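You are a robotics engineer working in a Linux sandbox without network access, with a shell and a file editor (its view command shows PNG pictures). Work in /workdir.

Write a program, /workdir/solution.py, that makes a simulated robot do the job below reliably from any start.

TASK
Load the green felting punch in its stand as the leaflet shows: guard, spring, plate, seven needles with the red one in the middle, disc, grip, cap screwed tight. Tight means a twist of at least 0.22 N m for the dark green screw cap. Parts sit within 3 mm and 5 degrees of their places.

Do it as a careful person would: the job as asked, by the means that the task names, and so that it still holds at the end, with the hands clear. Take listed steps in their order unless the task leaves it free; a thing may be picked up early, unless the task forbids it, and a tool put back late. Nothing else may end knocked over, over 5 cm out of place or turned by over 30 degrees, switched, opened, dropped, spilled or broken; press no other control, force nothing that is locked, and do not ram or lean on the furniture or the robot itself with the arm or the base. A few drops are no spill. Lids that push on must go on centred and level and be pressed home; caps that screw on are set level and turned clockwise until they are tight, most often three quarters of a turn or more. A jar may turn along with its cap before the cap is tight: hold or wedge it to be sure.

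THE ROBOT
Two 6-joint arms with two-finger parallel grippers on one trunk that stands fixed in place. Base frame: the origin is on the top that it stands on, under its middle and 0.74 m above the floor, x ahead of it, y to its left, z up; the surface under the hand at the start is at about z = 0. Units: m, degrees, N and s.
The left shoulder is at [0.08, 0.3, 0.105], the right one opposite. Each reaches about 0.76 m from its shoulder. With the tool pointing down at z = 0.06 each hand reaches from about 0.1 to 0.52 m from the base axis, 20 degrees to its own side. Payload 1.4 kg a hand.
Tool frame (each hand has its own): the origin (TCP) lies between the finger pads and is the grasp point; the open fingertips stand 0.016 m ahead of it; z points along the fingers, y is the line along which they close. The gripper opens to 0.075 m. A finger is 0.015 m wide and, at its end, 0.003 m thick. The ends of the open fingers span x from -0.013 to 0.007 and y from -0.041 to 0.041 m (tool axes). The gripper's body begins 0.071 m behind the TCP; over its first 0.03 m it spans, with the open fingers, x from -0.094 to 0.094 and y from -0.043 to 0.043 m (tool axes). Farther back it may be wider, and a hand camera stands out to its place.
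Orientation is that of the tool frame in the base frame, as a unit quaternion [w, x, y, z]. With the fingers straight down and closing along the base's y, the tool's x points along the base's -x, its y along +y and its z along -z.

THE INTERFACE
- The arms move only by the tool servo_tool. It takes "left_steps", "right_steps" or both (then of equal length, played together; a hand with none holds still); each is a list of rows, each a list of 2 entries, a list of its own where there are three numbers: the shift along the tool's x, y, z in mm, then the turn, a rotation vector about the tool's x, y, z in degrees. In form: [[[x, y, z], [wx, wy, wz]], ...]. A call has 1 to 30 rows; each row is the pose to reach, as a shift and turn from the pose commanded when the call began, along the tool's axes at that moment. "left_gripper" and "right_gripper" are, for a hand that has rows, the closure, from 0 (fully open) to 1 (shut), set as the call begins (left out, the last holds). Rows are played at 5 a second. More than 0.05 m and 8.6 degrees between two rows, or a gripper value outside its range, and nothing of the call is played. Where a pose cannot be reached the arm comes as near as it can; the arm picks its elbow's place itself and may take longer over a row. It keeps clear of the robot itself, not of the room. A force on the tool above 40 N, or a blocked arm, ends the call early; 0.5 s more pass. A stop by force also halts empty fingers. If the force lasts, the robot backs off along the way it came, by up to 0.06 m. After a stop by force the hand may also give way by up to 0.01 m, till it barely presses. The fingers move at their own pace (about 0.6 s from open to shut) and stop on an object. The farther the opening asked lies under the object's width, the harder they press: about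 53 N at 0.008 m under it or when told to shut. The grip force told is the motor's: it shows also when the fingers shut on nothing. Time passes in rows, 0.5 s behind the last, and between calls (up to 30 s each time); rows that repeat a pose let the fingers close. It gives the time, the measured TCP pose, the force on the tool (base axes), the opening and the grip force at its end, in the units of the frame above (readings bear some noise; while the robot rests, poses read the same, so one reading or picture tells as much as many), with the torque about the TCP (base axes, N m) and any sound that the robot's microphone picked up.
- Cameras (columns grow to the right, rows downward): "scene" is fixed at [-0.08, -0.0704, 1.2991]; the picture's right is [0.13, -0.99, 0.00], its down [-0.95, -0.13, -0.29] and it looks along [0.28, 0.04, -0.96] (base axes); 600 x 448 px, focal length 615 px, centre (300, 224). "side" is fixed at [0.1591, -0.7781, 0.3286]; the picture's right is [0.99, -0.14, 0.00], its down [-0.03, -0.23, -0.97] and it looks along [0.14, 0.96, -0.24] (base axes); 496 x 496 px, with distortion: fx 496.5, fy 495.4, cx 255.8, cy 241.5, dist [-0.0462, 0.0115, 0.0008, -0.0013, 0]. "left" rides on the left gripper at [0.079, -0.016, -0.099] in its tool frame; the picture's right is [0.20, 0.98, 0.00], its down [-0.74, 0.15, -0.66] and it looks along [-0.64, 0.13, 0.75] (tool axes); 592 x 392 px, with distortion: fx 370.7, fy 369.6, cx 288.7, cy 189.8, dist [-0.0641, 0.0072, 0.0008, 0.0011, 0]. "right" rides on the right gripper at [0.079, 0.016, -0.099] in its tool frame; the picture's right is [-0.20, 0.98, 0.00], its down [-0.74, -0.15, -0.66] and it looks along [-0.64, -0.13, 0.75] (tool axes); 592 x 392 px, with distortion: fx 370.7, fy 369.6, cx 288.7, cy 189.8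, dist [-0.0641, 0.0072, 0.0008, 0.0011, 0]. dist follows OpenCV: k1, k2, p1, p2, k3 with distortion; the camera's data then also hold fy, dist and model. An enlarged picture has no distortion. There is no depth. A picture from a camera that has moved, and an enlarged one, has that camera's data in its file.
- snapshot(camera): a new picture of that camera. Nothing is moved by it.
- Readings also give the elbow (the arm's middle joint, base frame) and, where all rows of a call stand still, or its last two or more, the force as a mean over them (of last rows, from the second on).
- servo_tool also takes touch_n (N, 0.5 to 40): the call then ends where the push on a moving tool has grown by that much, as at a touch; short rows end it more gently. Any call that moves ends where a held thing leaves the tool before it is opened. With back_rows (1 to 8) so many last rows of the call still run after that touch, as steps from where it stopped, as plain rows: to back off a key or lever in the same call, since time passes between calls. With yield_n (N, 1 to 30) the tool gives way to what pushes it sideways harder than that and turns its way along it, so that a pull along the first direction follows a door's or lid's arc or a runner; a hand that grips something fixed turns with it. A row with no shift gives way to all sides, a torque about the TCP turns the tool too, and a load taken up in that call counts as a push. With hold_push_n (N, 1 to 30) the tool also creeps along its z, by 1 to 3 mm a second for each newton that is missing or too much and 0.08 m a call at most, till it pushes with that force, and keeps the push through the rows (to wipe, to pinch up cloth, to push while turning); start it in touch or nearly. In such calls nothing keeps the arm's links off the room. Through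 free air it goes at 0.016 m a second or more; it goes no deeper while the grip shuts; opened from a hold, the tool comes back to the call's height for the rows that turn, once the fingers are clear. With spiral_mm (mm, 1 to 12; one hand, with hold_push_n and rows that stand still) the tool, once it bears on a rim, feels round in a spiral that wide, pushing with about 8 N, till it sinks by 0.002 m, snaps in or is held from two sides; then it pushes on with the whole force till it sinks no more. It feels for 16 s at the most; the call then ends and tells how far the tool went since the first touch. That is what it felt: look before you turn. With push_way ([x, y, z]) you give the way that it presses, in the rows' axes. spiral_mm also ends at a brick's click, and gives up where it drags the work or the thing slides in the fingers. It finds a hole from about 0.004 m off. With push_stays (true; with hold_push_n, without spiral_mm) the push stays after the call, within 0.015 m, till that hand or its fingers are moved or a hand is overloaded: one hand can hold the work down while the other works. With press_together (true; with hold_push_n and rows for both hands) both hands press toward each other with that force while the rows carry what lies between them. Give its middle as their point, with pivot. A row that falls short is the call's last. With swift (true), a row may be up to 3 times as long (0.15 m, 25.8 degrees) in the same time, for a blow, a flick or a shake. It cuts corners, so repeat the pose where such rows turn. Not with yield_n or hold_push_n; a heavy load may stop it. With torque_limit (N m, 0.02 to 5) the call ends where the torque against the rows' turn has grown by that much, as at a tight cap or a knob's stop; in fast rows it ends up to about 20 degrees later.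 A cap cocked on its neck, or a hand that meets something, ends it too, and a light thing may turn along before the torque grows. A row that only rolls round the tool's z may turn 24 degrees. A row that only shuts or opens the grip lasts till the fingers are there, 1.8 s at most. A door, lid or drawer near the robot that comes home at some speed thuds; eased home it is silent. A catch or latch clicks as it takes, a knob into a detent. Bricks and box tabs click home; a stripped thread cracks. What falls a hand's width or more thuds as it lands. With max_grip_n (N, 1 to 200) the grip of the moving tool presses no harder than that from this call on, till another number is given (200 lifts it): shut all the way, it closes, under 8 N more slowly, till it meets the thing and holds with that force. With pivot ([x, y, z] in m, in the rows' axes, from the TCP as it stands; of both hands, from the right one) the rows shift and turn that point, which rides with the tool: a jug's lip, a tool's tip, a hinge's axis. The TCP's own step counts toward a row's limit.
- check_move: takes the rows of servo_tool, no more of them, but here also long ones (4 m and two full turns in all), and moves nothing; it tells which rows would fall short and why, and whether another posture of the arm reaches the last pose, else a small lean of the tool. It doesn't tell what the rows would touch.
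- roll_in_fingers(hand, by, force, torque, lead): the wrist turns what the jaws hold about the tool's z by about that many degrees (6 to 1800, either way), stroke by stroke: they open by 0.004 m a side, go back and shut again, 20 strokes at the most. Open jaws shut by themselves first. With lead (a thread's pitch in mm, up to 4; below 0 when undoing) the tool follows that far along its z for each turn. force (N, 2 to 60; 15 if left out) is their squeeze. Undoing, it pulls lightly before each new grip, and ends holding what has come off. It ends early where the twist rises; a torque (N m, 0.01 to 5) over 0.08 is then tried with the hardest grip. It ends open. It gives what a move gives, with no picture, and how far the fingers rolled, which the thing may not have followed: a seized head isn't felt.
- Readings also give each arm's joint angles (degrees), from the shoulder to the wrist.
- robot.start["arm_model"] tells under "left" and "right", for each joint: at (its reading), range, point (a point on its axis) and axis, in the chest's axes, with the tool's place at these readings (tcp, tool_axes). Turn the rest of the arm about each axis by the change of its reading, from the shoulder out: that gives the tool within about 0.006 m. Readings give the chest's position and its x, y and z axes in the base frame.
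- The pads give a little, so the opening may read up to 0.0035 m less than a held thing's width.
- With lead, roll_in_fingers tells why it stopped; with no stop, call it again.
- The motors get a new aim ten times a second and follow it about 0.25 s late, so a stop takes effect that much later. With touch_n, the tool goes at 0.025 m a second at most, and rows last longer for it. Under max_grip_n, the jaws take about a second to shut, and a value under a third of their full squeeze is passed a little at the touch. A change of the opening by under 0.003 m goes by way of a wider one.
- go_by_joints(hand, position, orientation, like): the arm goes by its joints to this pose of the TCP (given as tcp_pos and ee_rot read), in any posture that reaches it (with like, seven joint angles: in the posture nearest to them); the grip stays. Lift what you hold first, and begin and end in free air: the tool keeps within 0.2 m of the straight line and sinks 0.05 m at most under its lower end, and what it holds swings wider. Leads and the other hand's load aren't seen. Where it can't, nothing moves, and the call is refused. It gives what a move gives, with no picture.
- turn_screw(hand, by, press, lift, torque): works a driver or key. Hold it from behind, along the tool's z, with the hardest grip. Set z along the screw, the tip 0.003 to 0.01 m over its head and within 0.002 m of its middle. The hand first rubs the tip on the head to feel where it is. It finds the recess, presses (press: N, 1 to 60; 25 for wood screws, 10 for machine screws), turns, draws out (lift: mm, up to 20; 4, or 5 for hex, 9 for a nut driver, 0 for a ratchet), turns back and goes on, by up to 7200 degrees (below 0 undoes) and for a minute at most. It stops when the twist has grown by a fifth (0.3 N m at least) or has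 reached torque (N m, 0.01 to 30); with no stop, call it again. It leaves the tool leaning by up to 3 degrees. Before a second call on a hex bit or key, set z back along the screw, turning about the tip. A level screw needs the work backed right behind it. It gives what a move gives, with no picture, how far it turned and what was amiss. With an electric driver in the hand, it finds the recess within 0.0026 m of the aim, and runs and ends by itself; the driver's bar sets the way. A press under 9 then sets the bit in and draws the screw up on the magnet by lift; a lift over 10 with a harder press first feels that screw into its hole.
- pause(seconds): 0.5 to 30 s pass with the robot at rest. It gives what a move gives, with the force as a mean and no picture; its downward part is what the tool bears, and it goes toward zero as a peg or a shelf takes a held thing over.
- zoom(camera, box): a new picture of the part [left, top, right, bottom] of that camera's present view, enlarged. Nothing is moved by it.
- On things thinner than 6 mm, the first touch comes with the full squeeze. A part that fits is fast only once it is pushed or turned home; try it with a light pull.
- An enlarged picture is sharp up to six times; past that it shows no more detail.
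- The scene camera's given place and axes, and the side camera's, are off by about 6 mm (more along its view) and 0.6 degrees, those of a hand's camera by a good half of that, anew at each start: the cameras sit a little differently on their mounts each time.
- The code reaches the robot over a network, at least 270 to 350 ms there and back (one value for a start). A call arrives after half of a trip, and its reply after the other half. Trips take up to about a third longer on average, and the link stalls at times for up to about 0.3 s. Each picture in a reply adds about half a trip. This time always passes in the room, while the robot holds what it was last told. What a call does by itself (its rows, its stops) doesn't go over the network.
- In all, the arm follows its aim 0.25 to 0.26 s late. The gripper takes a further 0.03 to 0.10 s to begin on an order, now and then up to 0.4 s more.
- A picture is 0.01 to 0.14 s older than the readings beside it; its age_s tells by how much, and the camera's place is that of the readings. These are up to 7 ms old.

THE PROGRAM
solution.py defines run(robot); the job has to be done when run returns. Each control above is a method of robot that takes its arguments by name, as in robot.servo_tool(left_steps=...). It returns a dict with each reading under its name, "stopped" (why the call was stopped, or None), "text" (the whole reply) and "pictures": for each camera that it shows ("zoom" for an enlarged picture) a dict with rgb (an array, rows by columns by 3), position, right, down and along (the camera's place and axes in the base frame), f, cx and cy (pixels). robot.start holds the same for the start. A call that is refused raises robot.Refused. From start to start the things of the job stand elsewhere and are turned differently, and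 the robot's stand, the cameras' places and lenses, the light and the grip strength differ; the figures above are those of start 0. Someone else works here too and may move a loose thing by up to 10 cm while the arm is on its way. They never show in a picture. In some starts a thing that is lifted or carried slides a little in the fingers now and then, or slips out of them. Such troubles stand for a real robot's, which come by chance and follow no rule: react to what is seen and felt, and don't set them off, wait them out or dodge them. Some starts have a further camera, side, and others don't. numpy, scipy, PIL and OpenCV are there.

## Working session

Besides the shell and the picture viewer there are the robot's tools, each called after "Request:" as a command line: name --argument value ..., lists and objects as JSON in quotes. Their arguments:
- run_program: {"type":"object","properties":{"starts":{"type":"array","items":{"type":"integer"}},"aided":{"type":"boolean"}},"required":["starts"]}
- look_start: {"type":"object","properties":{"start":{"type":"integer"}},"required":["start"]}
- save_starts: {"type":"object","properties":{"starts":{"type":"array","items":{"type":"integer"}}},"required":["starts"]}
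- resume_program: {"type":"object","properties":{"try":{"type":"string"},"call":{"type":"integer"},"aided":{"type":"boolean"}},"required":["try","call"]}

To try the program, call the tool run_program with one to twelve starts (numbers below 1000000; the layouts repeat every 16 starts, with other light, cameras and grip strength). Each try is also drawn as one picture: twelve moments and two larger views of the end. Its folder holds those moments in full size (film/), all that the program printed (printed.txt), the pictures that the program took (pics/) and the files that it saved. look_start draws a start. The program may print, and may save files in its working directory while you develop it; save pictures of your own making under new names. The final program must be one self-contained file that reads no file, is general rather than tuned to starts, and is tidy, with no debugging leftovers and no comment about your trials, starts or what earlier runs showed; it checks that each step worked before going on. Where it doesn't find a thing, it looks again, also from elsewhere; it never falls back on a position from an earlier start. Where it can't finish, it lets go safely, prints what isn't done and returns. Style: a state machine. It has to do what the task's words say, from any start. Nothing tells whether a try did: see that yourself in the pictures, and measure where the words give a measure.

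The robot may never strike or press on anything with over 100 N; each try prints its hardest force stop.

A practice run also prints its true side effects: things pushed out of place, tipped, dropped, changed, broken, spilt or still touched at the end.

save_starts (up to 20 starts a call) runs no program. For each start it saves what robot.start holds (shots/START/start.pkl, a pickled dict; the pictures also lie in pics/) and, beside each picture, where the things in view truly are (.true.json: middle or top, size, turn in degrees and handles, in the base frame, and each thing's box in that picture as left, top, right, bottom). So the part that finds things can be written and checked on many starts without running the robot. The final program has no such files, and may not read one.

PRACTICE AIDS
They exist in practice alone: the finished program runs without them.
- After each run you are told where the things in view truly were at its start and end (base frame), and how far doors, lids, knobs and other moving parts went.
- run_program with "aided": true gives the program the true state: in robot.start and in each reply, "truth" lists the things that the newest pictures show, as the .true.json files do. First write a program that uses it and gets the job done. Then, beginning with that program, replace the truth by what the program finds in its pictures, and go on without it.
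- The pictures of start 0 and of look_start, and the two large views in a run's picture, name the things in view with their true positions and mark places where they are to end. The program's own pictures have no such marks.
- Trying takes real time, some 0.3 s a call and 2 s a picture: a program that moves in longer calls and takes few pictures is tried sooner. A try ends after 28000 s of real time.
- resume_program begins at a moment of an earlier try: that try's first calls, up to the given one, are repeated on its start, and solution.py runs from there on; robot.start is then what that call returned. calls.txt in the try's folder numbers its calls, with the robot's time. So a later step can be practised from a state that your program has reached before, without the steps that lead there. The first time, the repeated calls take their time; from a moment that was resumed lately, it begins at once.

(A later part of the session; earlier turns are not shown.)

```bash
cd /workdir && sed -n 250,530p src/job.py
```

```text
            turns = turns + wrap(30 - turns, 60)
        for rank, turn in enumerate(turns):
            postures = [arm.solve(barrel @ upright(self.aside(part) + UP * height, turn) @ inv(held))
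                        for height in (part.mouth + 20, part.stages[-1][0])]
            room = min(15, *(min(rig.room(arm, q, blocks, part.loose(10), bulk), arm.kin.margin(q)) for q in postures))
            options.append((room - 0.5 * rank, turn))
            if room >= 15:
                break
        return max(options)

    def plan_grasp(self, part, top, lift, blocks, across):
        """The arm and the way (heading, lean, roll) to take a part: one that can also fit it, if there is any."""
        rig, options, best = self.rig, [], (np.inf,)
        for arm, heading, slant in itertools.product(rig.arms, range(-180, 180, 10), SLANTS + AWKWARD_SLANTS):
            reach, (lean, roll) = top[:2] - arm.kin.base, slant
            cost = abs(lean - 20) / 5 if slant in SLANTS else np.inf if part.shape is NEEDLE else 14 + abs(roll) / 4
            cost += abs(wrap(heading - bearing(reach))) / 30 + max(np.linalg.norm(reach) - 330, 0) / 60
            cost += 0 if across is None else max(abs(wrap(heading - across, 180)) - 35, 0) / 10
            cost += sum(3 for side, (h, n, r) in self.tried[part.name]
                        if side == arm.side and abs(wrap(h - heading)) <= 20 and abs(n - lean) <= 5 and r == roll)
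            options.append((cost, arm, (heading, *slant)))
        for cost, arm, way in sorted(options, key=lambda option: option[0]):
            if cost >= best[0]:
                break
            T, other = grasp_pose(top, part.bite, *way), rig.other(arm)
            postures = [arm.solve(drawn_up(T, height)) for height in (0, lift)]
            margin = min(map(arm.kin.margin, postures))
            if margin < 4:
                continue
            room = min(rig.room(arm, q, blocks, part.loose(12), rig.bulk(other, other.rest)) for q in postures)
            sight = np.linspace([*(drawn_up(T, CRUISE - 10) @ arm.mount)[:3, 3], 0], [*top, 8], 12)
            cost += 0.1 * max(10 - room, 0) ** 2 + 0.02 * max(12 - margin, 0) ** 2
            cost += 2 * any(block.clearance(sight) < 0 for block in blocks)
            if room > 0 and cost < best[0] and way[1:] in SLANTS:
                room = self.plan_place(arm, part, inv(T) @ upright(top - UP * part.shape.high))[0] - 3
                cost += 0.03 * max(12 - room, 0) ** 2
            if room > 0 and cost < best[0]:
                best = cost, arm, way
        if len(best) == 1:
            raise Trouble(f"no hand can take the {part.name}")
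        note("grasp plan", part.name, best[0], best[1].side, best[2])  #dev
        return best[1:]

    def approach(self, part, top, lift, blocks, across=None):
        """Bring an open hand over a part, in another way if one was tried before. Returns the way to take it."""
        rig = self.rig
        for _ in range(8):
            arm, way = self.plan_grasp(part, top, lift, blocks, across)
            self.tried[part.name].append((arm.side, way))
            grasp, other = grasp_pose(top, part.bite, *way), rig.other(arm)
            hover = drawn_up(grasp, part.bite + max(20, CRUISE - top[2]))
            postures = [arm.solve(T) for T in (hover, drawn_up(grasp, -3), drawn_up(grasp, lift))]
            if min(gap(rig.bulk(arm, q)[:-len(LIMBS) + 1], rig.bulk(other)) for q in postures) < 55:
                rig.travel(other, other.rest, self.blocks())
            rig.grip(arm, part.loose(12))
            self.arm = arm
            postures += [arm.solve(shifted(grasp, off)) for off in circle(8, -5, 6)[0]]
            if rig.try_travel(arm, postures[0], self.blocks()) and rig.allowed(arm, postures):
                return way
        raise Trouble(f"the robot is in its own way at the {part.name}")

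    def take(self, part, T, way, lift):
        """Close the hand on a part that stands at T, and lift it."""
        rig, arm, shape = self.rig, self.arm, part.shape
        grasp = grasp_pose(apply(T, [0, 0, shape.high]), part.bite, *way)
        over = drawn_up(grasp, part.bite + 5)
        rig.line(arm, over, pace=6)
        rig.trim(arm, over, FINGERTIP[0], within=1.5)
        rig.line(arm, drawn_up(arm.tool(), (grasp - arm.tool())[2, 3]), pace=3, free=False)
        if (arm.tool() - grasp)[2, 3] > 4:
            raise Trouble(f"the fingers do not get down to the {part.name}")
        rig.trim(arm, grasp, FINGERTIP[0], within=0.7 if shape is NEEDLE else 1.0, turned=(2.5, 2.5, 9))
        note("at grasp", (inv(grasp) @ arm.tool())[:3, 3], np.degrees(rotvec((inv(grasp) @ arm.tool())[:3, :3])))  #dev
        self.held = inv(arm.tool()) @ T
        self.held[1, 3] -= apply(self.held, UP * shape.high)[1]
        rig.grip(arm, part.width + SPREAD if part.inside else NEEDLE_PINCH * (shape is NEEDLE), force=SQUEEZE)
        note("gripped", arm.opening)  #dev
        if not part.fills(arm.opening):
            raise Trouble(f"the jaws have not got hold of the {part.name}")
        arm.load = balls_round(shape, self.held)
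        self.places.pop(part.name, None)
        rig.line(arm, drawn_up(arm.tool(), lift), pace=4 if shape is NEEDLE else 10)

    def pick(self):
        """Take a loose part from the table."""
        rig, part = self.rig, self.part
        shape, known = part.shape, self.places[part.name]
        way = self.approach(part, apply(known, [0, 0, shape.high]), CRUISE, self.blocks(part.name))
        arm, screens = self.arm, self.screens(part.name)
        view = rig.look(arm, apply(known, [0, 0, shape.high / 2]), 45)
        spins = np.arange(12) * part.period / 12 if part.period else (0,)
        T, support = find(view, shape, known, screens, tilt=0.5, spin=0.01 + part.period, span=25,
                          depths=range(-15, 16, 5), spins=spins, keep=5)
        note("seen", part.name, (T - known)[:3, 3], tilt_of(T), support); show("see " + part.name, [view], [(shape, T)], screens)  #dev
        if support < 0.42:
            raise Trouble(f"the {part.name} is not where it was")
        if support > 0.55 and shape is not SPRING:
            in_hand = inv(arm.tool()) @ T
            arm.learn(T, pose(levelled(T), known[:3, 3]), shape.high, doubt=3.0)
            T = arm.tool() @ in_hand
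            foot = T[:3, 3]
        else:
            foot = standing(view, T, shape.high)[:3, 3]
        self.take(part, pose(levelled(T), foot), way, CRUISE)
        return "carry" if way[1:] in SLANTS else "set_down"

    def set_down(self):
        """Stand the held part on a free spot, from where it can be taken in a better way."""
        rig, arm, part, blocks, options = self.rig, self.arm, self.part, self.blocks("table"), []
        for (x, y), swerve in itertools.product(self.bare, range(-75, 76, 25)):
            reach = [x, y] - arm.kin.base
            if 170 < np.linalg.norm(reach) < 330 and x > 60 and abs(y) < 300:
                T = upright([x, y, 2], bearing(reach) + swerve + 90 - bearing(self.held[1, :2])) @ inv(self.held)
                space = min(block.clearance(np.array([[x, y, 0, part.shape.radius]])) for block in blocks)
                if space > 20 and arm.kin.margin(arm.solve(raised(T, CRUISE))) > 5:
                    room = rig.room(arm, arm.solve(T), blocks, part.loose(12))
                    options.append((min(room, space / 2, 20) - abs(swerve) / 30, T, [x, y, 0]))
        if not options:
            raise Trouble(f"there is no free spot for the {part.name}")
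        _, T, spot = max(options, key=lambda option: option[0])
        self.offered = False
        note("set down", spot)  #dev
        rig.travel(arm, arm.solve(raised(T, CRUISE)), self.blocks())
        rig.line(arm, T, pace=5, free=False)
        self.let_go(CRUISE + part.shape.high)
        if part.shape is NEEDLE:
            return "clear"
        self.places[part.name] = upright(spot)
        self.tried.pop(part.name)
        return "clear" if self.hopeless else "pick"

    def let_go(self, height):
        """Free the part from the jaws and lift the fingertips to a height."""
        rig, arm = self.rig, self.arm
        rig.grip(arm, self.part.loose(8))
        arm.load = arm.load[:0]
        rig.line(arm, drawn_up(arm.tool(), height - apply(arm.tool(), FINGERTIP)[:, 2].min()), pace=8)

    def rack_view(self, arm, point, radius, slots):
        """A view of the rack, and the rack's pose in it."""
        view = self.rig.look(arm, point, radius)
        shape = Group([(RACK, np.eye(4)), *((NEEDLE, upright(SLOTS[k])) for k in slots)])
        T, support = find(view, shape, self.places["rack"], self.screens("rack"), tilt=0.02, spin=3, span=12,
                          depths=(-5, 0, 5), spins=(-2, 0, 2))
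        note("rack", arm.side, (T - self.places["rack"])[:3, 3], apart(T, self.places["rack"])[1], tilt_of(T), support); show("rack", [view], [(shape, T)], self.screens("rack"))  #dev
        if support < 0.4:
            raise Trouble("the rack is not where it was")
        return view, T

    def read_rack(self):
        """See which slots of the rack hold a needle, and which of these is red."""
        rig, rack = self.rig, self.places["rack"]
        target, across = apply(rack, [0, 0, 65]), bearing(rack[:2, 0])
        arm = min(rig.arms, key=lambda arm: np.linalg.norm(target[:2] - arm.kin.base))
        other = rig.other(arm)
        rig.travel(other, other.rest, self.blocks())
        rig.grip(arm, 14)
        q = rig.vantage(arm, apply(rack, SLOTS + UP * NEEDLE.high),
                        lambda b, e, d: abs(wrap(b - across, 180)) / 20 + abs(e - 40) / 10 + abs(d - 215) / 40,
                        self.blocks(), rig.bulk(other), extent=12)
        rig.travel(arm, q, self.blocks())
        view, T = self.rack_view(arm, target, 90, range(len(SLOTS)))
        self.places["rack"], self.needles = upright(T[:3, 3] * [1, 1, 0], bearing(T[:2, 0])), {}
        for k, slot in enumerate(SLOTS):
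            needle, (support,) = find_needle([view], T @ upright(slot), 40, 75, span=3, swing=5)
            red, green, _ = np.median(needle_colours(view, needle, np.arange(PAINT + 2, 75)), 0)
            note(" slot", k, support, red, green, _, apply(inv(T) @ needle, [0, 0, 70]) - slot)  #dev
            if support > 0.3:
                self.needles[k] = green < 0.55 * red
        return "draw"

    def draw(self):
        """Take a needle in the rack, draw it half out, and see that the rack stays down."""
        part, rack = self.part, self.places["rack"]
        slots = [k for k, red in self.needles.items() if red == (part.hole == 0)]
        if not slots:
            raise Trouble(f"the rack does not hold the {part.name}")
        slot = slots[0]
        top = apply(rack, SLOTS[slot] + UP * NEEDLE.high)
        way = self.approach(part, top, NEEDLE_LIFT, self.blocks("rack"), bearing(rack[:2, 0]))
        arm = self.arm
        view, rack = self.rack_view(arm, top - UP * 35, 55, self.needles)
        T, (support,) = find_needle([view], rack @ upright(SLOTS[slot]), 40, 75, span=3, swing=5)
        note("needle", slot, apply(inv(rack) @ T, [0, 0, 70]) - SLOTS[slot], tilt_of(T), support); show("see needle", [view], [(NEEDLE, T)], [(RACK, rack)])  #dev
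        if support < 0.3:
            raise Trouble(f"the {part.name} is not in its slot")
        del self.needles[slot]
        self.take(part, upright(apply(T, [0, 0, 45]) - UP * 45), way, TRIAL_LIFT)
        with contextlib.suppress(Trouble):
            after = self.rack_view(arm, top - UP * 40, 55, self.needles)[1]
            note("after lift", apply(after, SLOTS[slot]) - apply(rack, SLOTS[slot]), arm.opening)  #dev
            if np.linalg.norm(apply(after, SLOTS[slot]) - apply(rack, SLOTS[slot])) < 9:
                return "draw_out"
        self.rig.line(arm, raised(arm.tool(), -TRIAL_LIFT), pace=3, free=False)
        self.let_go(top[2] + 15)
        raise Trouble("the rack has come up with the needle")

    def draw_out(self):
        """Lift a needle that slides freely in its slot clear of the rack."""
        self.rig.line(self.arm, raised(self.arm.tool(), NEEDLE_LIFT - TRIAL_LIFT), pace=6)
        self.rig.grip(self.arm, 0, force=SQUEEZE)
        return "carry"

    def aside(self, part):
        """How far a part's place lies off the barrel's axis."""
        return apply(self.fitted["plate"], HOLES[part.hole]) * [1, 1, 0] if part.hole else np.zeros(3)

    def goal(self, height):
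        """The pose of the present part at a height over its place."""
        return self.places["barrel"] @ upright(self.aside(self.part) + UP * height, self.turn)

    def watch(self, target, postures):
        """The posture in which the other hand's camera sees a target from the side, clear of the working arm."""
        rig, arm = self.rig, self.arm
        other, bulk = rig.other(arm), np.vstack([rig.bulk(arm, q) for q in postures])
        own = bearing(target - (arm.tool(postures[0]) @ arm.mount)[:3, 3])
        if other.opening < 70:
            rig.grip(other, 75)
        sight = target - (other.tool() @ other.mount)[:3, 3]
        if (abs(wrap(bearing(sight) - own, 180)) > 55 and np.linalg.norm(sight) < 240
                and rig.sees(other, other.q, target, 28, bulk) and rig.room(other, other.q, (), other=bulk) > 5):
            return other.q + other.slack
        return rig.vantage(other, [target], lambda b, e, d: abs(abs(wrap(b - own)) - 90) / 20 + abs(e - 30) / 12 + d / 80,
                           self.blocks(), bulk, extent=38)

    def carry(self):
        """Bring the part over its place, and the other hand's camera beside it."""
        rig, arm, part = self.rig, self.arm, self.part
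        load, arm.load = arm.load, arm.load[:0]
        room, self.turn = self.plan_place(arm, part, self.held)
        arm.load = load
        note("place room", room)  #dev
        if not self.holding():
            raise Trouble(f"the {part.name} has slipped out of the hand")
        if room < -8 and part.shape is not NEEDLE:
            self.troubles[len(self.fitted)] += 1
            return "set_down"
        if room < -8:
            raise Trouble(f"the {part.name} cannot be held over the barrel")
        postures = [arm.solve(self.goal(height) @ inv(self.held)) for height in (part.mouth + 17, part.stages[-1][0])]
        other, watch = rig.other(arm), self.watch(self.goal(part.mouth + part.shape.high / 5)[:3, 3], postures)
        if rig.room(other, watch, ()) < 12:
            if rig.room(arm, postures[0], ()) < 5:
                rig.travel(other, other.rest, self.blocks())
            rig.travel(arm, postures[0], self.blocks())
        rig.travel(other, watch, self.blocks())
        rig.travel(arm, postures[0], self.blocks())
        rig.travel(other, watch, self.blocks())
        return "insert"

    def register(self, arm, view, others):
        """Set an arm's errors right by the sight of the punch, if enough of that is in the picture."""
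        barrel, stack = self.places["barrel"], self.stack()
        if len(visible_outline(view, stack, barrel, others)[0]) < 60:
            return
        T, support = find(view, stack, barrel, others, tilt=0.1, spin=0.1, span=8, depths=(0,))
        if support > 0.4 and self.part and self.part.shape in (NEEDLE, DISC):
            T = fit([view], PLATE, T @ self.fitted["plate"], [*others, (BARREL, T)], tilt=0.1, spin=5.0,
                    reaches=(0.7, 0.35, 0.15))[0]
            if arm is self.arm:
                self.fitted["plate"] = upright(UP * PARTS["plate"].seat, bearing((inv(barrel) @ T)[:2, 0]))
            T = T @ inv(self.fitted["plate"])
        shift = apply(barrel, UP * 95) - apply(T, UP * 95)
        note("  register", arm.side, shift, support)  #dev
        if support < min(0.24 + 0.025 * np.linalg.norm(shift), 0.5):
            show("lost", [view], [(stack, T)], others)  #dev
            raise Trouble(f"the {arm.side} camera does not find the barrel")
        arm.errors[6:9] += shift
        view.T = shifted(view.T, shift)

    def barrel_views(self, low, high, others=()):
        """Both hands' views of the punch between two heights, the working hand's first."""
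        others, views = [*others, *((Jaws(arm.opening), arm.tool()) for arm in self.rig.arms)], []
        radius = max((high - low) / 2 + 8, 46 if "disc" in self.fitted else 38)
        for arm in (self.arm, self.rig.other(self.arm)):
            views.append(self.rig.look(arm, apply(self.places["barrel"], UP * (low + high) / 2), radius))
            self.register(arm, views[-1], others)
        return views

    def measure(self):
        """See where the held part is. Returns its pose."""
```

```bash
cd /workdir && cat src/arm.py src/dev.py
```

```text
class Arm:
    """One arm: its readings, the command that its motors hold, and what is known of its errors."""

    PLAY = np.array([0.13, 0.02, 0.02, 0.02, 0.10, 0.12])
    LAG = np.array([[0.33, 0.95, 1.05, 0.8, 0.6, 0.56], [0.33, 0.72, 0.65, 0.7, 0.6, 0.56]])
    KICK = np.array([[0.45, 1.3, 1.1, 1.1, 0.7, 0.7], [0.45, 1.0, 0.8, 1.0, 0.7, 0.7]])
    ERROR_SPREAD = np.array([2.5, 2.5, 2.5, 2.5, 2.5, 4.0, 18.0, 18.0, 6.0, 0.3])

    def __init__(self, side, start):
        self.side = side
        self.kin = Kinematics(start["arm_model"][side], np.round(start["chest position"], 3))
        self.q = np.array(start[f"{side}_joint angles"])[Kinematics.JOINTS]
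        self.slack = np.zeros(6)
        self.read(start)
        self.command = self.q.copy()
        self.lag, self.kick = self.LAG.copy(), self.KICK.copy()
        self.errors = np.zeros(len(self.ERROR_SPREAD))
        self.sightings = []
        self.told_mount = inv(self.kin.forward(self.q)) @ camera_pose(start["pictures"][side])
        self.mount = self.told_mount
        self.load = np.zeros((0, 4))
        outward = np.sign(self.kin.base[1])
        self.palm = np.vstack([CAMERA * [1, -outward, 1, 1], PALM])
        self.rest = self.kin.inverse(pose(hand_axes(outward * 35, 30), [270, outward * 445, 250]))

    def read(self, reply):
        """Take in what the motors tell; the links follow them with some play."""
        w, x, y, z = reply[f"{self.side}_ee_rot"]
        axes = Rotation.from_quat([x, y, z, w]).as_matrix()
        q = self.kin.inverse(pose(axes, np.array(reply[f"{self.side}_tcp_pos"]) * 1000))
        self.q, self.slack = q, np.clip(self.slack - (q - self.q), -self.PLAY, self.PLAY)
        self.opening = reply[f"{self.side}_gripper_width"] * 1000
        self.force = np.array(reply[f"{self.side}_wrist_force"])
        self.moment = np.array(reply[f"{self.side}_moment"])

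    def offsets(self, q, errors=None):
        """True minus told joint angles: fixed offsets, and a shoulder that sags as it leans out."""
        errors = self.errors if errors is None else errors
        return errors[:6] + np.array([0, errors[9] * q[1] / 30, 0, 0, 0, 0])

    def tool(self, q=None, errors=None):
        """The true tool pose for told joint angles."""
        q = self.q + self.slack if q is None else q
        errors = self.errors if errors is None else errors
        return shifted(self.kin.forward(q + self.offsets(q, errors)), errors[6:9])

    def solve(self, T):
        """The told joint angles for a true tool pose."""
        q = self.kin.inverse(shifted(T, -self.errors[6:9]))
        return q - self.offsets(q - self.offsets(q))

    def jacobian(self, point):
        """Motion of a point (mm) and turn of the tool (degrees) per degree of each joint."""
        J = self.kin.jacobian(self.q + self.offsets(self.q), point - self.errors[6:9])
        return np.vstack([np.radians(J[:3]), J[3:]])

    def strain(self, q):
        """How much each joint's friction grows with the load on it."""
        return np.array([1, max(1 + 0.018 * q[1], 0.35), 1, 1, 1, 1])

    def lead(self, path):
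        """Commands that run ahead of a path as far as friction holds each joint back, and the joints' last ways."""
        way, mark, commands = np.zeros(6), self.q + self.slack, []
        for q in path:
            turned = np.abs(q - mark) > 0.03
            way, mark = np.where(turned, np.sign(q - mark), way), np.where(turned, q, mark)
            lead = np.where(way > 0, self.lag[1], self.lag[0]) * self.strain(q) + self.PLAY
            commands.append(q + np.where(way == 0, -self.slack, way * lead))
        return commands, way

    def rows(self, commands):
        steps = [inv(self.kin.forward(self.command)) @ self.kin.forward(q) for q in commands]
        return [[T[:3, 3].tolist(), np.degrees(rotvec(T[:3, :3])).tolist()] for T in steps]

    def learn(self, seen, known, height, doubt=0.0, spin=1e3):
        """Refine the arm's errors: the hand's camera has seen a thing whose pose is known within doubt mm."""
        tool = self.tool()
        seen, known = seen @ upright(UP * height), known @ upright(UP * height)
        ray = unit(seen[:3, 3] - (tool @ self.mount)[:3, 3])
        spread = 0.2 * np.eye(3) + 0.8 * np.outer(ray, ray) + doubt**2 * np.diag([1, 1, 0])
        weights = np.linalg.inv(np.linalg.cholesky(spread)), 1 / np.radians([0.8, 0.8, spin])
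        self.sightings.append((self.q + self.slack, inv(tool) @ seen, known, *weights))
        self.errors = least_squares(self.misfit, self.errors, x_scale=self.ERROR_SPREAD, max_nfev=8).x

    def misfit(self, errors):
        terms = [errors / self.ERROR_SPREAD]
        for q, in_hand, known, shift_weight, turn_weight in self.sightings:
            T = self.tool(q, errors) @ in_hand
            miss = np.r_[shift_weight @ (T - known)[:3, 3], turn_weight * rotvec(T[:3, :3] @ known[:3, :3].T)]
            terms.append(miss / (1 + miss**2 / 9) ** 0.25)
        return np.concatenate(terms)

    def hand(self, T, opening=None):
        """Balls (x, y, z, radius) that fill the hand and its load."""
        fingers = FINGER + [0, (self.opening if opening is None else opening) / 2, 0, 0]
        balls = np.vstack([self.palm, fingers, fingers * [1, -1, 1, 1], self.load])
        return np.c_[apply(T, balls[:, :3]), balls[:, 3]]

    def limbs(self, q, errors):
        """Balls that fill the arm from its foot to its wrist."""
        links = self.kin.links(q + self.offsets(q, errors))
        return np.array([[*apply(links[k], self.kin.points[k] + at) + errors[6:9], radius] for k, at, radius in LIMBS])


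FINGER = np.array([(3, 1.5, 14, 2.5), (-4, 1.5, 14, 2.5), (2, 2.5, 4, 4), (-7, 2.5, 4, 4), (-17, 2.5, -2, 4),
                   (1, 4, -10, 5), (-12, 4, -12, 5), (-26, 4, -14, 5), (-2, 8, -30, 8), (-20, 8, -30, 8),
                   (-38, 7, -32, 8), (-5, 10, -55, 11), (-30, 10, -55, 11), (-55, 9, -55, 11)])
CAMERA = np.array([(75, 17, -104, 20), (77, 19, -124, 20)])
PALM = np.array([(45, 0, -113, 17), (10, 0, -117, 13), (-44, 0, -120, 32), (-44, 0, -165, 32),
                 *((x, y, -82, 18) for x in (-10, -44, -78) for y in (-28, 0, 28)), (-82, 0, -105, 18)])
LIMBS = [(0, (0, 0, -40), 39), (0, (10, 0, 15), 44), *((1, (0, 0, z), 40) for z in (0, 50, 100, 150, 200)),
         (2, (0, 0, 0), 55), *((2, (x, 0, 60), 38) for x in (20, 70, 120, 170)), (3, (0, 0, 0), 48),
         (4, (0, 0, 60), 42)]
UPPER_LIMBS = 8


class Block:
    """An obstacle: an upright prism whose plan is a rectangle (half sides) grown by a radius."""

    def __init__(self, T, half, radius, height):
        self.back, self.half, self.radius, self.height = inv(T), np.array(half), radius, height

    def clearance(self, balls):
        p = apply(self.back, balls[:, :3])
        outside = np.abs(p[:, :2]) - self.half
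        beside = np.linalg.norm(np.maximum(outside, 0), axis=1) + np.minimum(outside.max(1), 0) - self.radius
        above = p[:, 2] - self.height
        distance = np.hypot(np.maximum(beside, 0), np.maximum(above, 0)) + np.minimum(np.maximum(beside, above), 0)
        return (distance - balls[:, 3]).min()


def gap(balls, others):
    return (cdist(balls[:, :3], others[:, :3]) - balls[:, 3:] - others[:, 3]).min()


class Trouble(Exception):
    """A step did not go as planned."""


class Rig:
    """Moves the arms against their joints' friction, round obstacles, and takes pictures."""

    SUBSETS = [list(c) for n in range(1, 7) for c in itertools.combinations(range(6), n)]
    SCATTER = 0.08
    KICK_GAIN = 0.35

    def __init__(self, robot):
        self.robot = robot
        self.lenses = robot.start["pictures"]
        self.arms = [Arm(side, robot.start) for side in ("left", "right")]

    def other(self, arm):
        return self.arms[arm is self.arms[0]]

    def play(self, arm, commands, **options):
        """Play joint commands, one a row. Returns why the call was stopped, if it was."""
        rows = []
        for before, q in zip([arm.command, *commands], commands):
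            distance, angle = apart(arm.kin.forward(before), arm.kin.forward(q))
            rows += list(np.linspace(before, q, int(max(distance / 45, angle / 8)) + 2)[1:])
        for first in range(0, len(rows), 30):
            part = rows[first:first + 30]
            reply = self.robot.servo_tool(**{f"{arm.side}_steps": arm.rows(part)}, **options)
            arm.command = part[-1]
            for each in self.arms:
                each.read(reply)
            if reply["stopped"] or "out of reach" in reply["text"]:
                note("STOP", [l for l in reply["text"].split("\n") if not l.startswith(("left_", "right_", "chest", "time", "left j", "right j"))])  #dev
                arm.command = arm.q
                self.take_hold(arm)
                return reply["stopped"] or "out of reach"
        return None

    def take_hold(self, arm):
        """Set the command to the reading: rows count from it, and it is lost after a stop and drifts with use."""
        q, told = arm.q, arm.kin.forward(arm.q)
        x, y, z, w = Rotation.from_matrix(told[:3, :3]).as_quat()
        with contextlib.suppress(self.robot.Refused):
            arm.read(self.robot.go_by_joints(hand=arm.side, position=(told[:3, 3] / 1000).tolist(),
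                                             orientation=[w, x, y, z]))
            arm.command = q

    def follow(self, arm, path, wait=1, free=True, **options):
        """Lead the joints along a path, and learn from a free move how far they trail."""
        before, (commands, way) = arm.q, arm.lead(path)
        stopped = self.play(arm, commands + commands[-1:] * wait, **options)
        record("follow", side=arm.side, before=before, path=path, way=way, command=arm.command, q=arm.q, slack=arm.slack, free=free, stopped=stopped, wait=wait)  #dev
        if stopped and free:
            raise Trouble(f"the {arm.side} arm was stopped: {stopped}")
        cell = (way > 0).astype(int), np.arange(6)
        behind = np.clip(way * (arm.command - arm.q) / arm.strain(arm.q), 0.4 * arm.LAG[cell], 1.7 * arm.LAG[cell])
        arm.lag[cell] += 0.25 * (behind - arm.lag[cell]) * (way * (arm.q - before) > 0.6) * free
        return stopped

    def line(self, arm, goal, pace=12.0, **options):
        """Move the tool straight to a pose, by pace mm a row at most."""
        start = arm.tool()
        distance, angle = apart(start, goal)
        count = int(max(distance / pace, angle / 5)) + 1
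        step = np.r_[(goal - start)[:3, 3], rotvec(goal[:3, :3] @ start[:3, :3].T)]
        shares = np.r_[0.3, np.arange(1, count), count - 0.3, count] / count if count > 1 else [1.0]
        path = [arm.solve(moved(start, step * share, start[:3, 3])) for share in shares]
        if min(arm.kin.margin(q) for q in path) < 1:
            raise Trouble(f"a pose is beyond the {arm.side} arm's reach")
        return self.follow(arm, path, **options)

    def nudge(self, arm, step):
        """Turn joints by small angles; a steady push would stick and then jump, so the least get a short kick."""
        before, way = arm.q, np.sign(step)
        cell = (way > 0).astype(int), np.arange(6)
        travel = way * (step + arm.slack + way * arm.PLAY)
        kicked = (way != 0) & (travel < 0.7)
        push = before + way * (travel + arm.lag[cell] * arm.strain(before))
        kick = before + way * (travel / self.KICK_GAIN + arm.kick[cell] * arm.strain(before))
        if stopped := self.play(arm, [np.where(kicked, kick, push), np.where(kicked, before, push)]):
            raise Trouble(f"the {arm.side} arm was stopped: {stopped}")
        gone = way * (arm.q - before)
        record("pulse", side=arm.side, amp=kick - before, kicked=kicked, travel=travel, gone=gone, d=arm.q - before)  #dev
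        change = np.where(gone < 0.03, 0.25, np.clip(0.3 * (travel - gone) / self.KICK_GAIN, -0.3, 0.3))
        arm.kick[cell] = np.clip(arm.kick[cell] + change * kicked, 0.3 * arm.KICK[cell], 1.8 * arm.KICK[cell])

    def trim(self, arm, goal, point, within=0.4, turned=(1.3, 1.3, 9.0), tries=8):
        """Close in on a pose with as few joints as will do, as each that moves adds its own scatter."""
        for left in range(tries, 0, -1):
            now = arm.tool()
            turn = np.degrees(rotvec(goal[:3, :3] @ now[:3, :3].T))
            askew = np.linalg.norm(turn / turned) > 1 and left > 3
            weights = np.r_[1, 1, 0.2, (2.0 if askew else 0.45) / np.array(turned)]
            miss = np.r_[apply(goal, point) - apply(now, point), turn] * weights
            if np.linalg.norm(miss[:2]) < within and np.abs(miss[2:]).max() < max(within / 2, 0.45):
                break
            J, options = arm.jacobian(apply(now, point)) * weights[:, None], []
            for joints in self.SUBSETS:
                A = J[:, joints]
                angles = np.linalg.solve(A.T @ A + 0.002 * np.diag((A**2).sum(0)), A.T @ miss)
                scatter = np.hypot(self.SCATTER, 0.15 * np.minimum(np.abs(angles), 1))
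                options.append((((A @ angles - miss) ** 2).sum() + ((A * scatter) ** 2).sum(), angles @ np.eye(6)[joints]))
            step = min(options, key=lambda option: option[0])[1]
            note("   trim", miss / weights, step)  #dev
            self.nudge(arm, step)

    def room(self, arm, q, blocks, opening=None, other=None):
        """Free space round an arm in a posture, less the wider berth that the robot gives itself."""
        moving = np.vstack([arm.hand(arm.tool(q), opening), arm.limbs(q, arm.errors)[3:]])
        own = gap(arm.hand(arm.kin.forward(q), opening), arm.limbs(q, 0 * arm.errors)[:UPPER_LIMBS])
        other = self.bulk(self.other(arm)) if other is None else other
        return min(own - 8, gap(moving, other) - 15, 10 * (arm.kin.margin(q) - 2.5),
                   *(block.clearance(moving) for block in blocks))

    def bulk(self, arm, q=None):
        q = arm.q if q is None else q
        return np.vstack([arm.hand(arm.tool(q)), arm.limbs(q, arm.errors)])

    def legs(self, arm, stations):
        """Rows that ease from posture to posture."""
        path = []
        for a, b in zip(stations, stations[1:]):
            poses = [arm.kin.forward(q) for q in np.linspace(a, b, 5)]
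            distance, angle = np.sum([apart(A, B) for A, B in zip(poses, poses[1:])], 0)
            count = int(max(distance / 36, angle / 6.5)) + 1
            path += [a + (b - a) * share for share in np.r_[np.arange(count) + 0.5, count] / count if distance > 0.5]
        return path

    def allowed(self, arm, path):
        """Whether the robot finds every posture of a path in reach and clear of itself."""
        picked = arm.lead(path)[0][::-(len(path) // 30 + 1)][::-1]
        try:
            return "short" not in self.robot.check_move(**{f"{arm.side}_steps": arm.rows(picked)})["text"]
        except self.robot.Refused:
            return False

    def route(self, arm, goal, blocks):
        """A clear path to a posture: straight in joint space, or with the shoulder drawn back on the way."""
        start, other = arm.q + arm.slack, self.bulk(self.other(arm))
        ends = [(arm.tool(q)[:3, 3], self.room(arm, q, blocks, other=other)) for q in (start, goal)]

        def clear(q):
            point = arm.tool(q)[:3, 3]
            wanted = min(15, *(room - 2 + 0.1 * np.linalg.norm(point - end) for end, room in ends))
            return self.room(arm, q, blocks, other=other) >= wanted

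        def detours(q):
            tucked = np.r_[q[0], arm.rest[1:]]
            lifted = [q - [0, lift, 0, 0, 0, 0] for lift in (8, 18, 30)]
            over = arm.solve(raised(arm.tool(q), 70))
            return [[], [over], *([p] for p in lifted), [tucked], [over, tucked], [lifted[1], tucked]]

        plans = [[start, *out, *back[::-1], goal] for out in detours(start) for back in detours(goal)]
        refusals = 0
        for plan in sorted(plans, key=lambda plan: np.abs(np.diff(plan, axis=0)).max(1).sum() + 3 * len(plan)):
            path = self.legs(arm, plan)
            between = [(a + b) / 2 for a, b in zip(path, path[1:])]
            if refusals < 5 and all(map(clear, path + between)):
                if not path or self.allowed(arm, path):
                    return path
                refusals += 1
        return None

    def try_travel(self, arm, goal, blocks):
        """Go to a posture if there is a way; the other arm makes room if it has to."""
        path, other = self.route(arm, goal, blocks), self.other(arm)
        if path is None and (aside := self.route(other, other.rest, blocks)):
            self.follow(other, aside)
            path = self.route(arm, goal, blocks)
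        if path:
            self.follow(arm, path, wait=2)
            self.take_hold(arm)
        return path is not None

    def travel(self, arm, goal, blocks):
        if not self.try_travel(arm, goal, blocks):
            raise Trouble(f"the {arm.side} arm has no clear way")

    def grip(self, arm, opening, force=200.0):
        """Set the jaws to an opening (mm), squeezing no harder than a force."""
        closure = float(np.clip(1 - opening / 75, 0, 1))
        self.play(arm, [arm.q] * 2, **{f"{arm.side}_gripper": closure}, max_grip_n=force)

    def zoom(self, camera, T, point, radius):
        """An enlarged picture that shows a ball round a point, for a camera that stands at T."""
        lens = self.lenses[camera]
        size = np.array(lens["rgb"].shape[1::-1])
        p = apply(inv(T), point)
        half = size / 2 * np.clip(2 * lens["f"] * radius / p[2] / size.min(), 1 / 6, 1)
        middle = np.clip([lens["cx"], lens["cy"]] + lens["f"] * p[:2] / p[2], half, size - half)
        box = [int(round(edge)) for edge in (*(middle - half), *(middle + half))]
        return View(self.robot.zoom(camera=camera, box=box)["pictures"]["zoom"])

    def look(self, arm, point, radius):
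        """A hand camera's view of a point, placed where the camera truly is."""
        view = self.zoom(arm.side, arm.tool() @ arm.mount, point, radius)
        view.T = arm.tool() @ arm.mount
        return view

    def vantage(self, arm, targets, cost, blocks, other, berth=18.0, extent=30.0):
        """The posture of least cost(bearing, elevation, distance) whose camera has a free view of some points."""
        options, target = [], np.mean(targets, 0)
        for toward, elevation, swerve, lean in itertools.product(
                range(-150, 151, 10), range(12, 75, 8), (-30, -15, 0, 15, 30), range(-8, 61, 8)):
            ray = np.r_[np.cos(np.radians([toward, toward - 90])) * np.cos(np.radians(elevation)),
                        -np.sin(np.radians(elevation))]
            axes = hand_axes(toward + swerve, lean)
            x, y, z = ray @ axes @ arm.mount[:3, :3]
            if abs(x) < 0.5 * z and abs(y) < 0.3 * z:
                options += [(cost(toward, elevation, distance) + 0.5 * abs(x), ray, axes, distance)
                            for distance in (150, 180, 215, 250, 290, 340)]
        best = 6.0, None
        for _, ray, axes, distance in sorted(options, key=lambda option: option[0]):
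            q = arm.solve(pose(axes, target - ray * distance - axes @ arm.mount[:3, 3]))
            if arm.kin.margin(q) > 5 and all(self.sees(arm, q, point, extent, other) for point in targets):
                room = self.room(arm, q, blocks, other=other)
                if room > berth:
                    return q
                best = (room + 2, q) if room > best[0] else best
        if best[1] is None:
            raise Trouble(f"the {arm.side} camera has no place to look from")
        note("tight vantage", *best)  #dev
        return best[1]

    def sees(self, arm, q, target, extent, other):
        """Whether a target is well within a hand camera's picture, hidden neither by its fingers nor by the other arm."""
        T = arm.tool(q)
        x, y, z = apply(inv(T @ arm.mount), target)
        sight = np.linspace([*(T @ arm.mount)[:3, 3], 0], [*target, extent], 24)[5:]
        far = other[np.linalg.norm(other[:, :3] - target, axis=1) > 70]
        return abs(x) < 0.6 * z and abs(y) < 0.35 * z and gap(sight, np.vstack([arm.hand(T)[4:], far])) > 0


import os, pickle, time, json
np.set_printoptions(precision=2, suppress=True, linewidth=190)
DEV = dict(calls=[], records=[], n=0, time=0, truth={}, log=None, dir='dbg')
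def note(*a):
    if DEV['log'] is None: DEV['log'] = open('notes.txt', 'w')
    print(f"[{DEV['n']}]", *[round(float(x), 2) if isinstance(x, (float, np.floating)) else x for x in a], file=DEV['log'], flush=True)
def record(kind, **k): DEV['records'].append(dict(k, kind=kind, n=DEV['n']))
def show(tag, views, items=(), others=()):
    os.makedirs(DEV['dir'], exist_ok=True); ims = []
    record('show', tag=tag, views=[v.T for v in views], poses=[T for _, T in items])
    for view in views:
        im = np.ascontiguousarray(view.rgb[:, :, ::-1]).copy()
        for k, (sh, T) in enumerate(items):
            p, t = visible_outline(view, sh, T, [o for o in list(items) + list(others) if o[0] is not sh])
            for u in view.project(apply(T, p)): cv2.circle(im, tuple(np.round(u * 16).astype(int)), 10, [(255, 0, 255), (0, 255, 255), (255, 128, 0)][k % 3], -1, cv2.LINE_AA, 4)
        ims.append(im[::-1, ::-1] if view.T[2, 1] > 0 else im)
    h = max(i.shape[0] for i in ims)
    cv2.imwrite(f"{DEV['dir']}/{DEV['n']:04d}_{tag.replace(' ', '_')}.jpg", np.hstack([np.pad(i, ((0, h - i.shape[0]), (0, 0), (0, 0))) for i in ims]), [cv2.IMWRITE_JPEG_QUALITY, 92])
NAMES = dict(barrel='green punch barrel', rack='beech needle rack', leaflet='punch leaflet', guard='clear guard tube', spring='guard spring', plate='white needle plate', disc='black pressure disc', grip='orange grip ring', cap='dark green screw cap')
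def true_place(part, job):
    for t in DEV.get('last', {}).get('truth', []):
        if t['name'] == NAMES['barrel']: DEV['off'] = job.places['barrel'][:3, 3] - np.array(t['centre']) * [1000, 1000, 0]
    tr = DEV.get('last', {}).get('truth', []); c = (job.goal(0) if job.part else job.places['barrel'])[:3, 3] - DEV.get('off', 0)
    ts = [t for t in tr if t['name'] == NAMES.get(part.name) or (part.shape is NEEDLE and 'needle' in t['name'] and t['name'] not in NAMES.values() and np.linalg.norm(np.array(t['centre'][:2]) * 1000 - c[:2]) < 5)]
    return ' '.join(f"TRUE {np.round(np.array(t['centre'][:2]) * 1000 - c[:2])} t{t.get('tilt')} z{t.get('foot_top_z')}" for t in ts)
RESUME, STOP = None, None
def _plain(o): return {k: v for k, v in o.__dict__.items() if k not in ('rig', 'arm', 'kin', 'robot', 'arms')}
def checkpoint(job):
    note('STATE', job.state, job.part.name if job.part else '', 't', DEV['time'])
    os.makedirs('state', exist_ok=True)
    pickle.dump(dict(job=_plain(job), arm=job.arm and job.arm.side, arms=[_plain(a) for a in job.rig.arms], n=DEV['n']), open(f"state/{DEV['n']}.pkl", 'wb'))
    return STOP and STOP(job)
def resumed(job, robot):
    if RESUME:
        d = pickle.load(open(f'/workdir/runs/{RESUME[0]}/state/{RESUME[1]}.pkl', 'rb')); job.__dict__.update(d['job']); DEV['n'] = d['n']
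        for a, x in zip(job.rig.arms, d['arms']):
            a.__dict__.update(x)
            if a.side == d['arm']: job.arm = a
    return job
class Recorder:
    def __init__(s, robot):
        s.r, s.start, s.Refused = robot, robot.start, robot.Refused
        if RESUME: s.start = pickle.load(open(f'/workdir/runs/{RESUME[0]}/calls.pkl', 'rb'))
        s.file = open('calls.pkl', 'wb'); pickle.dump(s.start, s.file)
    def __getattr__(s, name):
        def call(**k):
            try: r = getattr(s.r, name)(**k)
            except s.Refused as e:
                pickle.dump((name, k, str(e)), s.file); note('REFUSED', name, e); raise
            DEV['n'] += 1; DEV['time'] = r.get('time', DEV['time']); DEV['last'] = r
            for l in r.get('text', '').split('\n'):
                if 'sound' in l or 'heard' in l: note('SOUND', l)
            keep = dict(r, pictures={c: dict(p, rgb=cv2.imencode('.png', p['rgb'])[1]) for c, p in r.get('pictures', {}).items()})
            keep['n'] = DEV['n']; pickle.dump((name, k, keep), s.file); s.file.flush()
            return r
        return call
_run = run
def run(robot):
    t = time.time()
    try: _run(Recorder(robot))
    finally:
        pickle.dump(DEV['records'], open('records.pkl', 'wb')); note('real', time.time() - t, 'cpu', time.process_time())
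```

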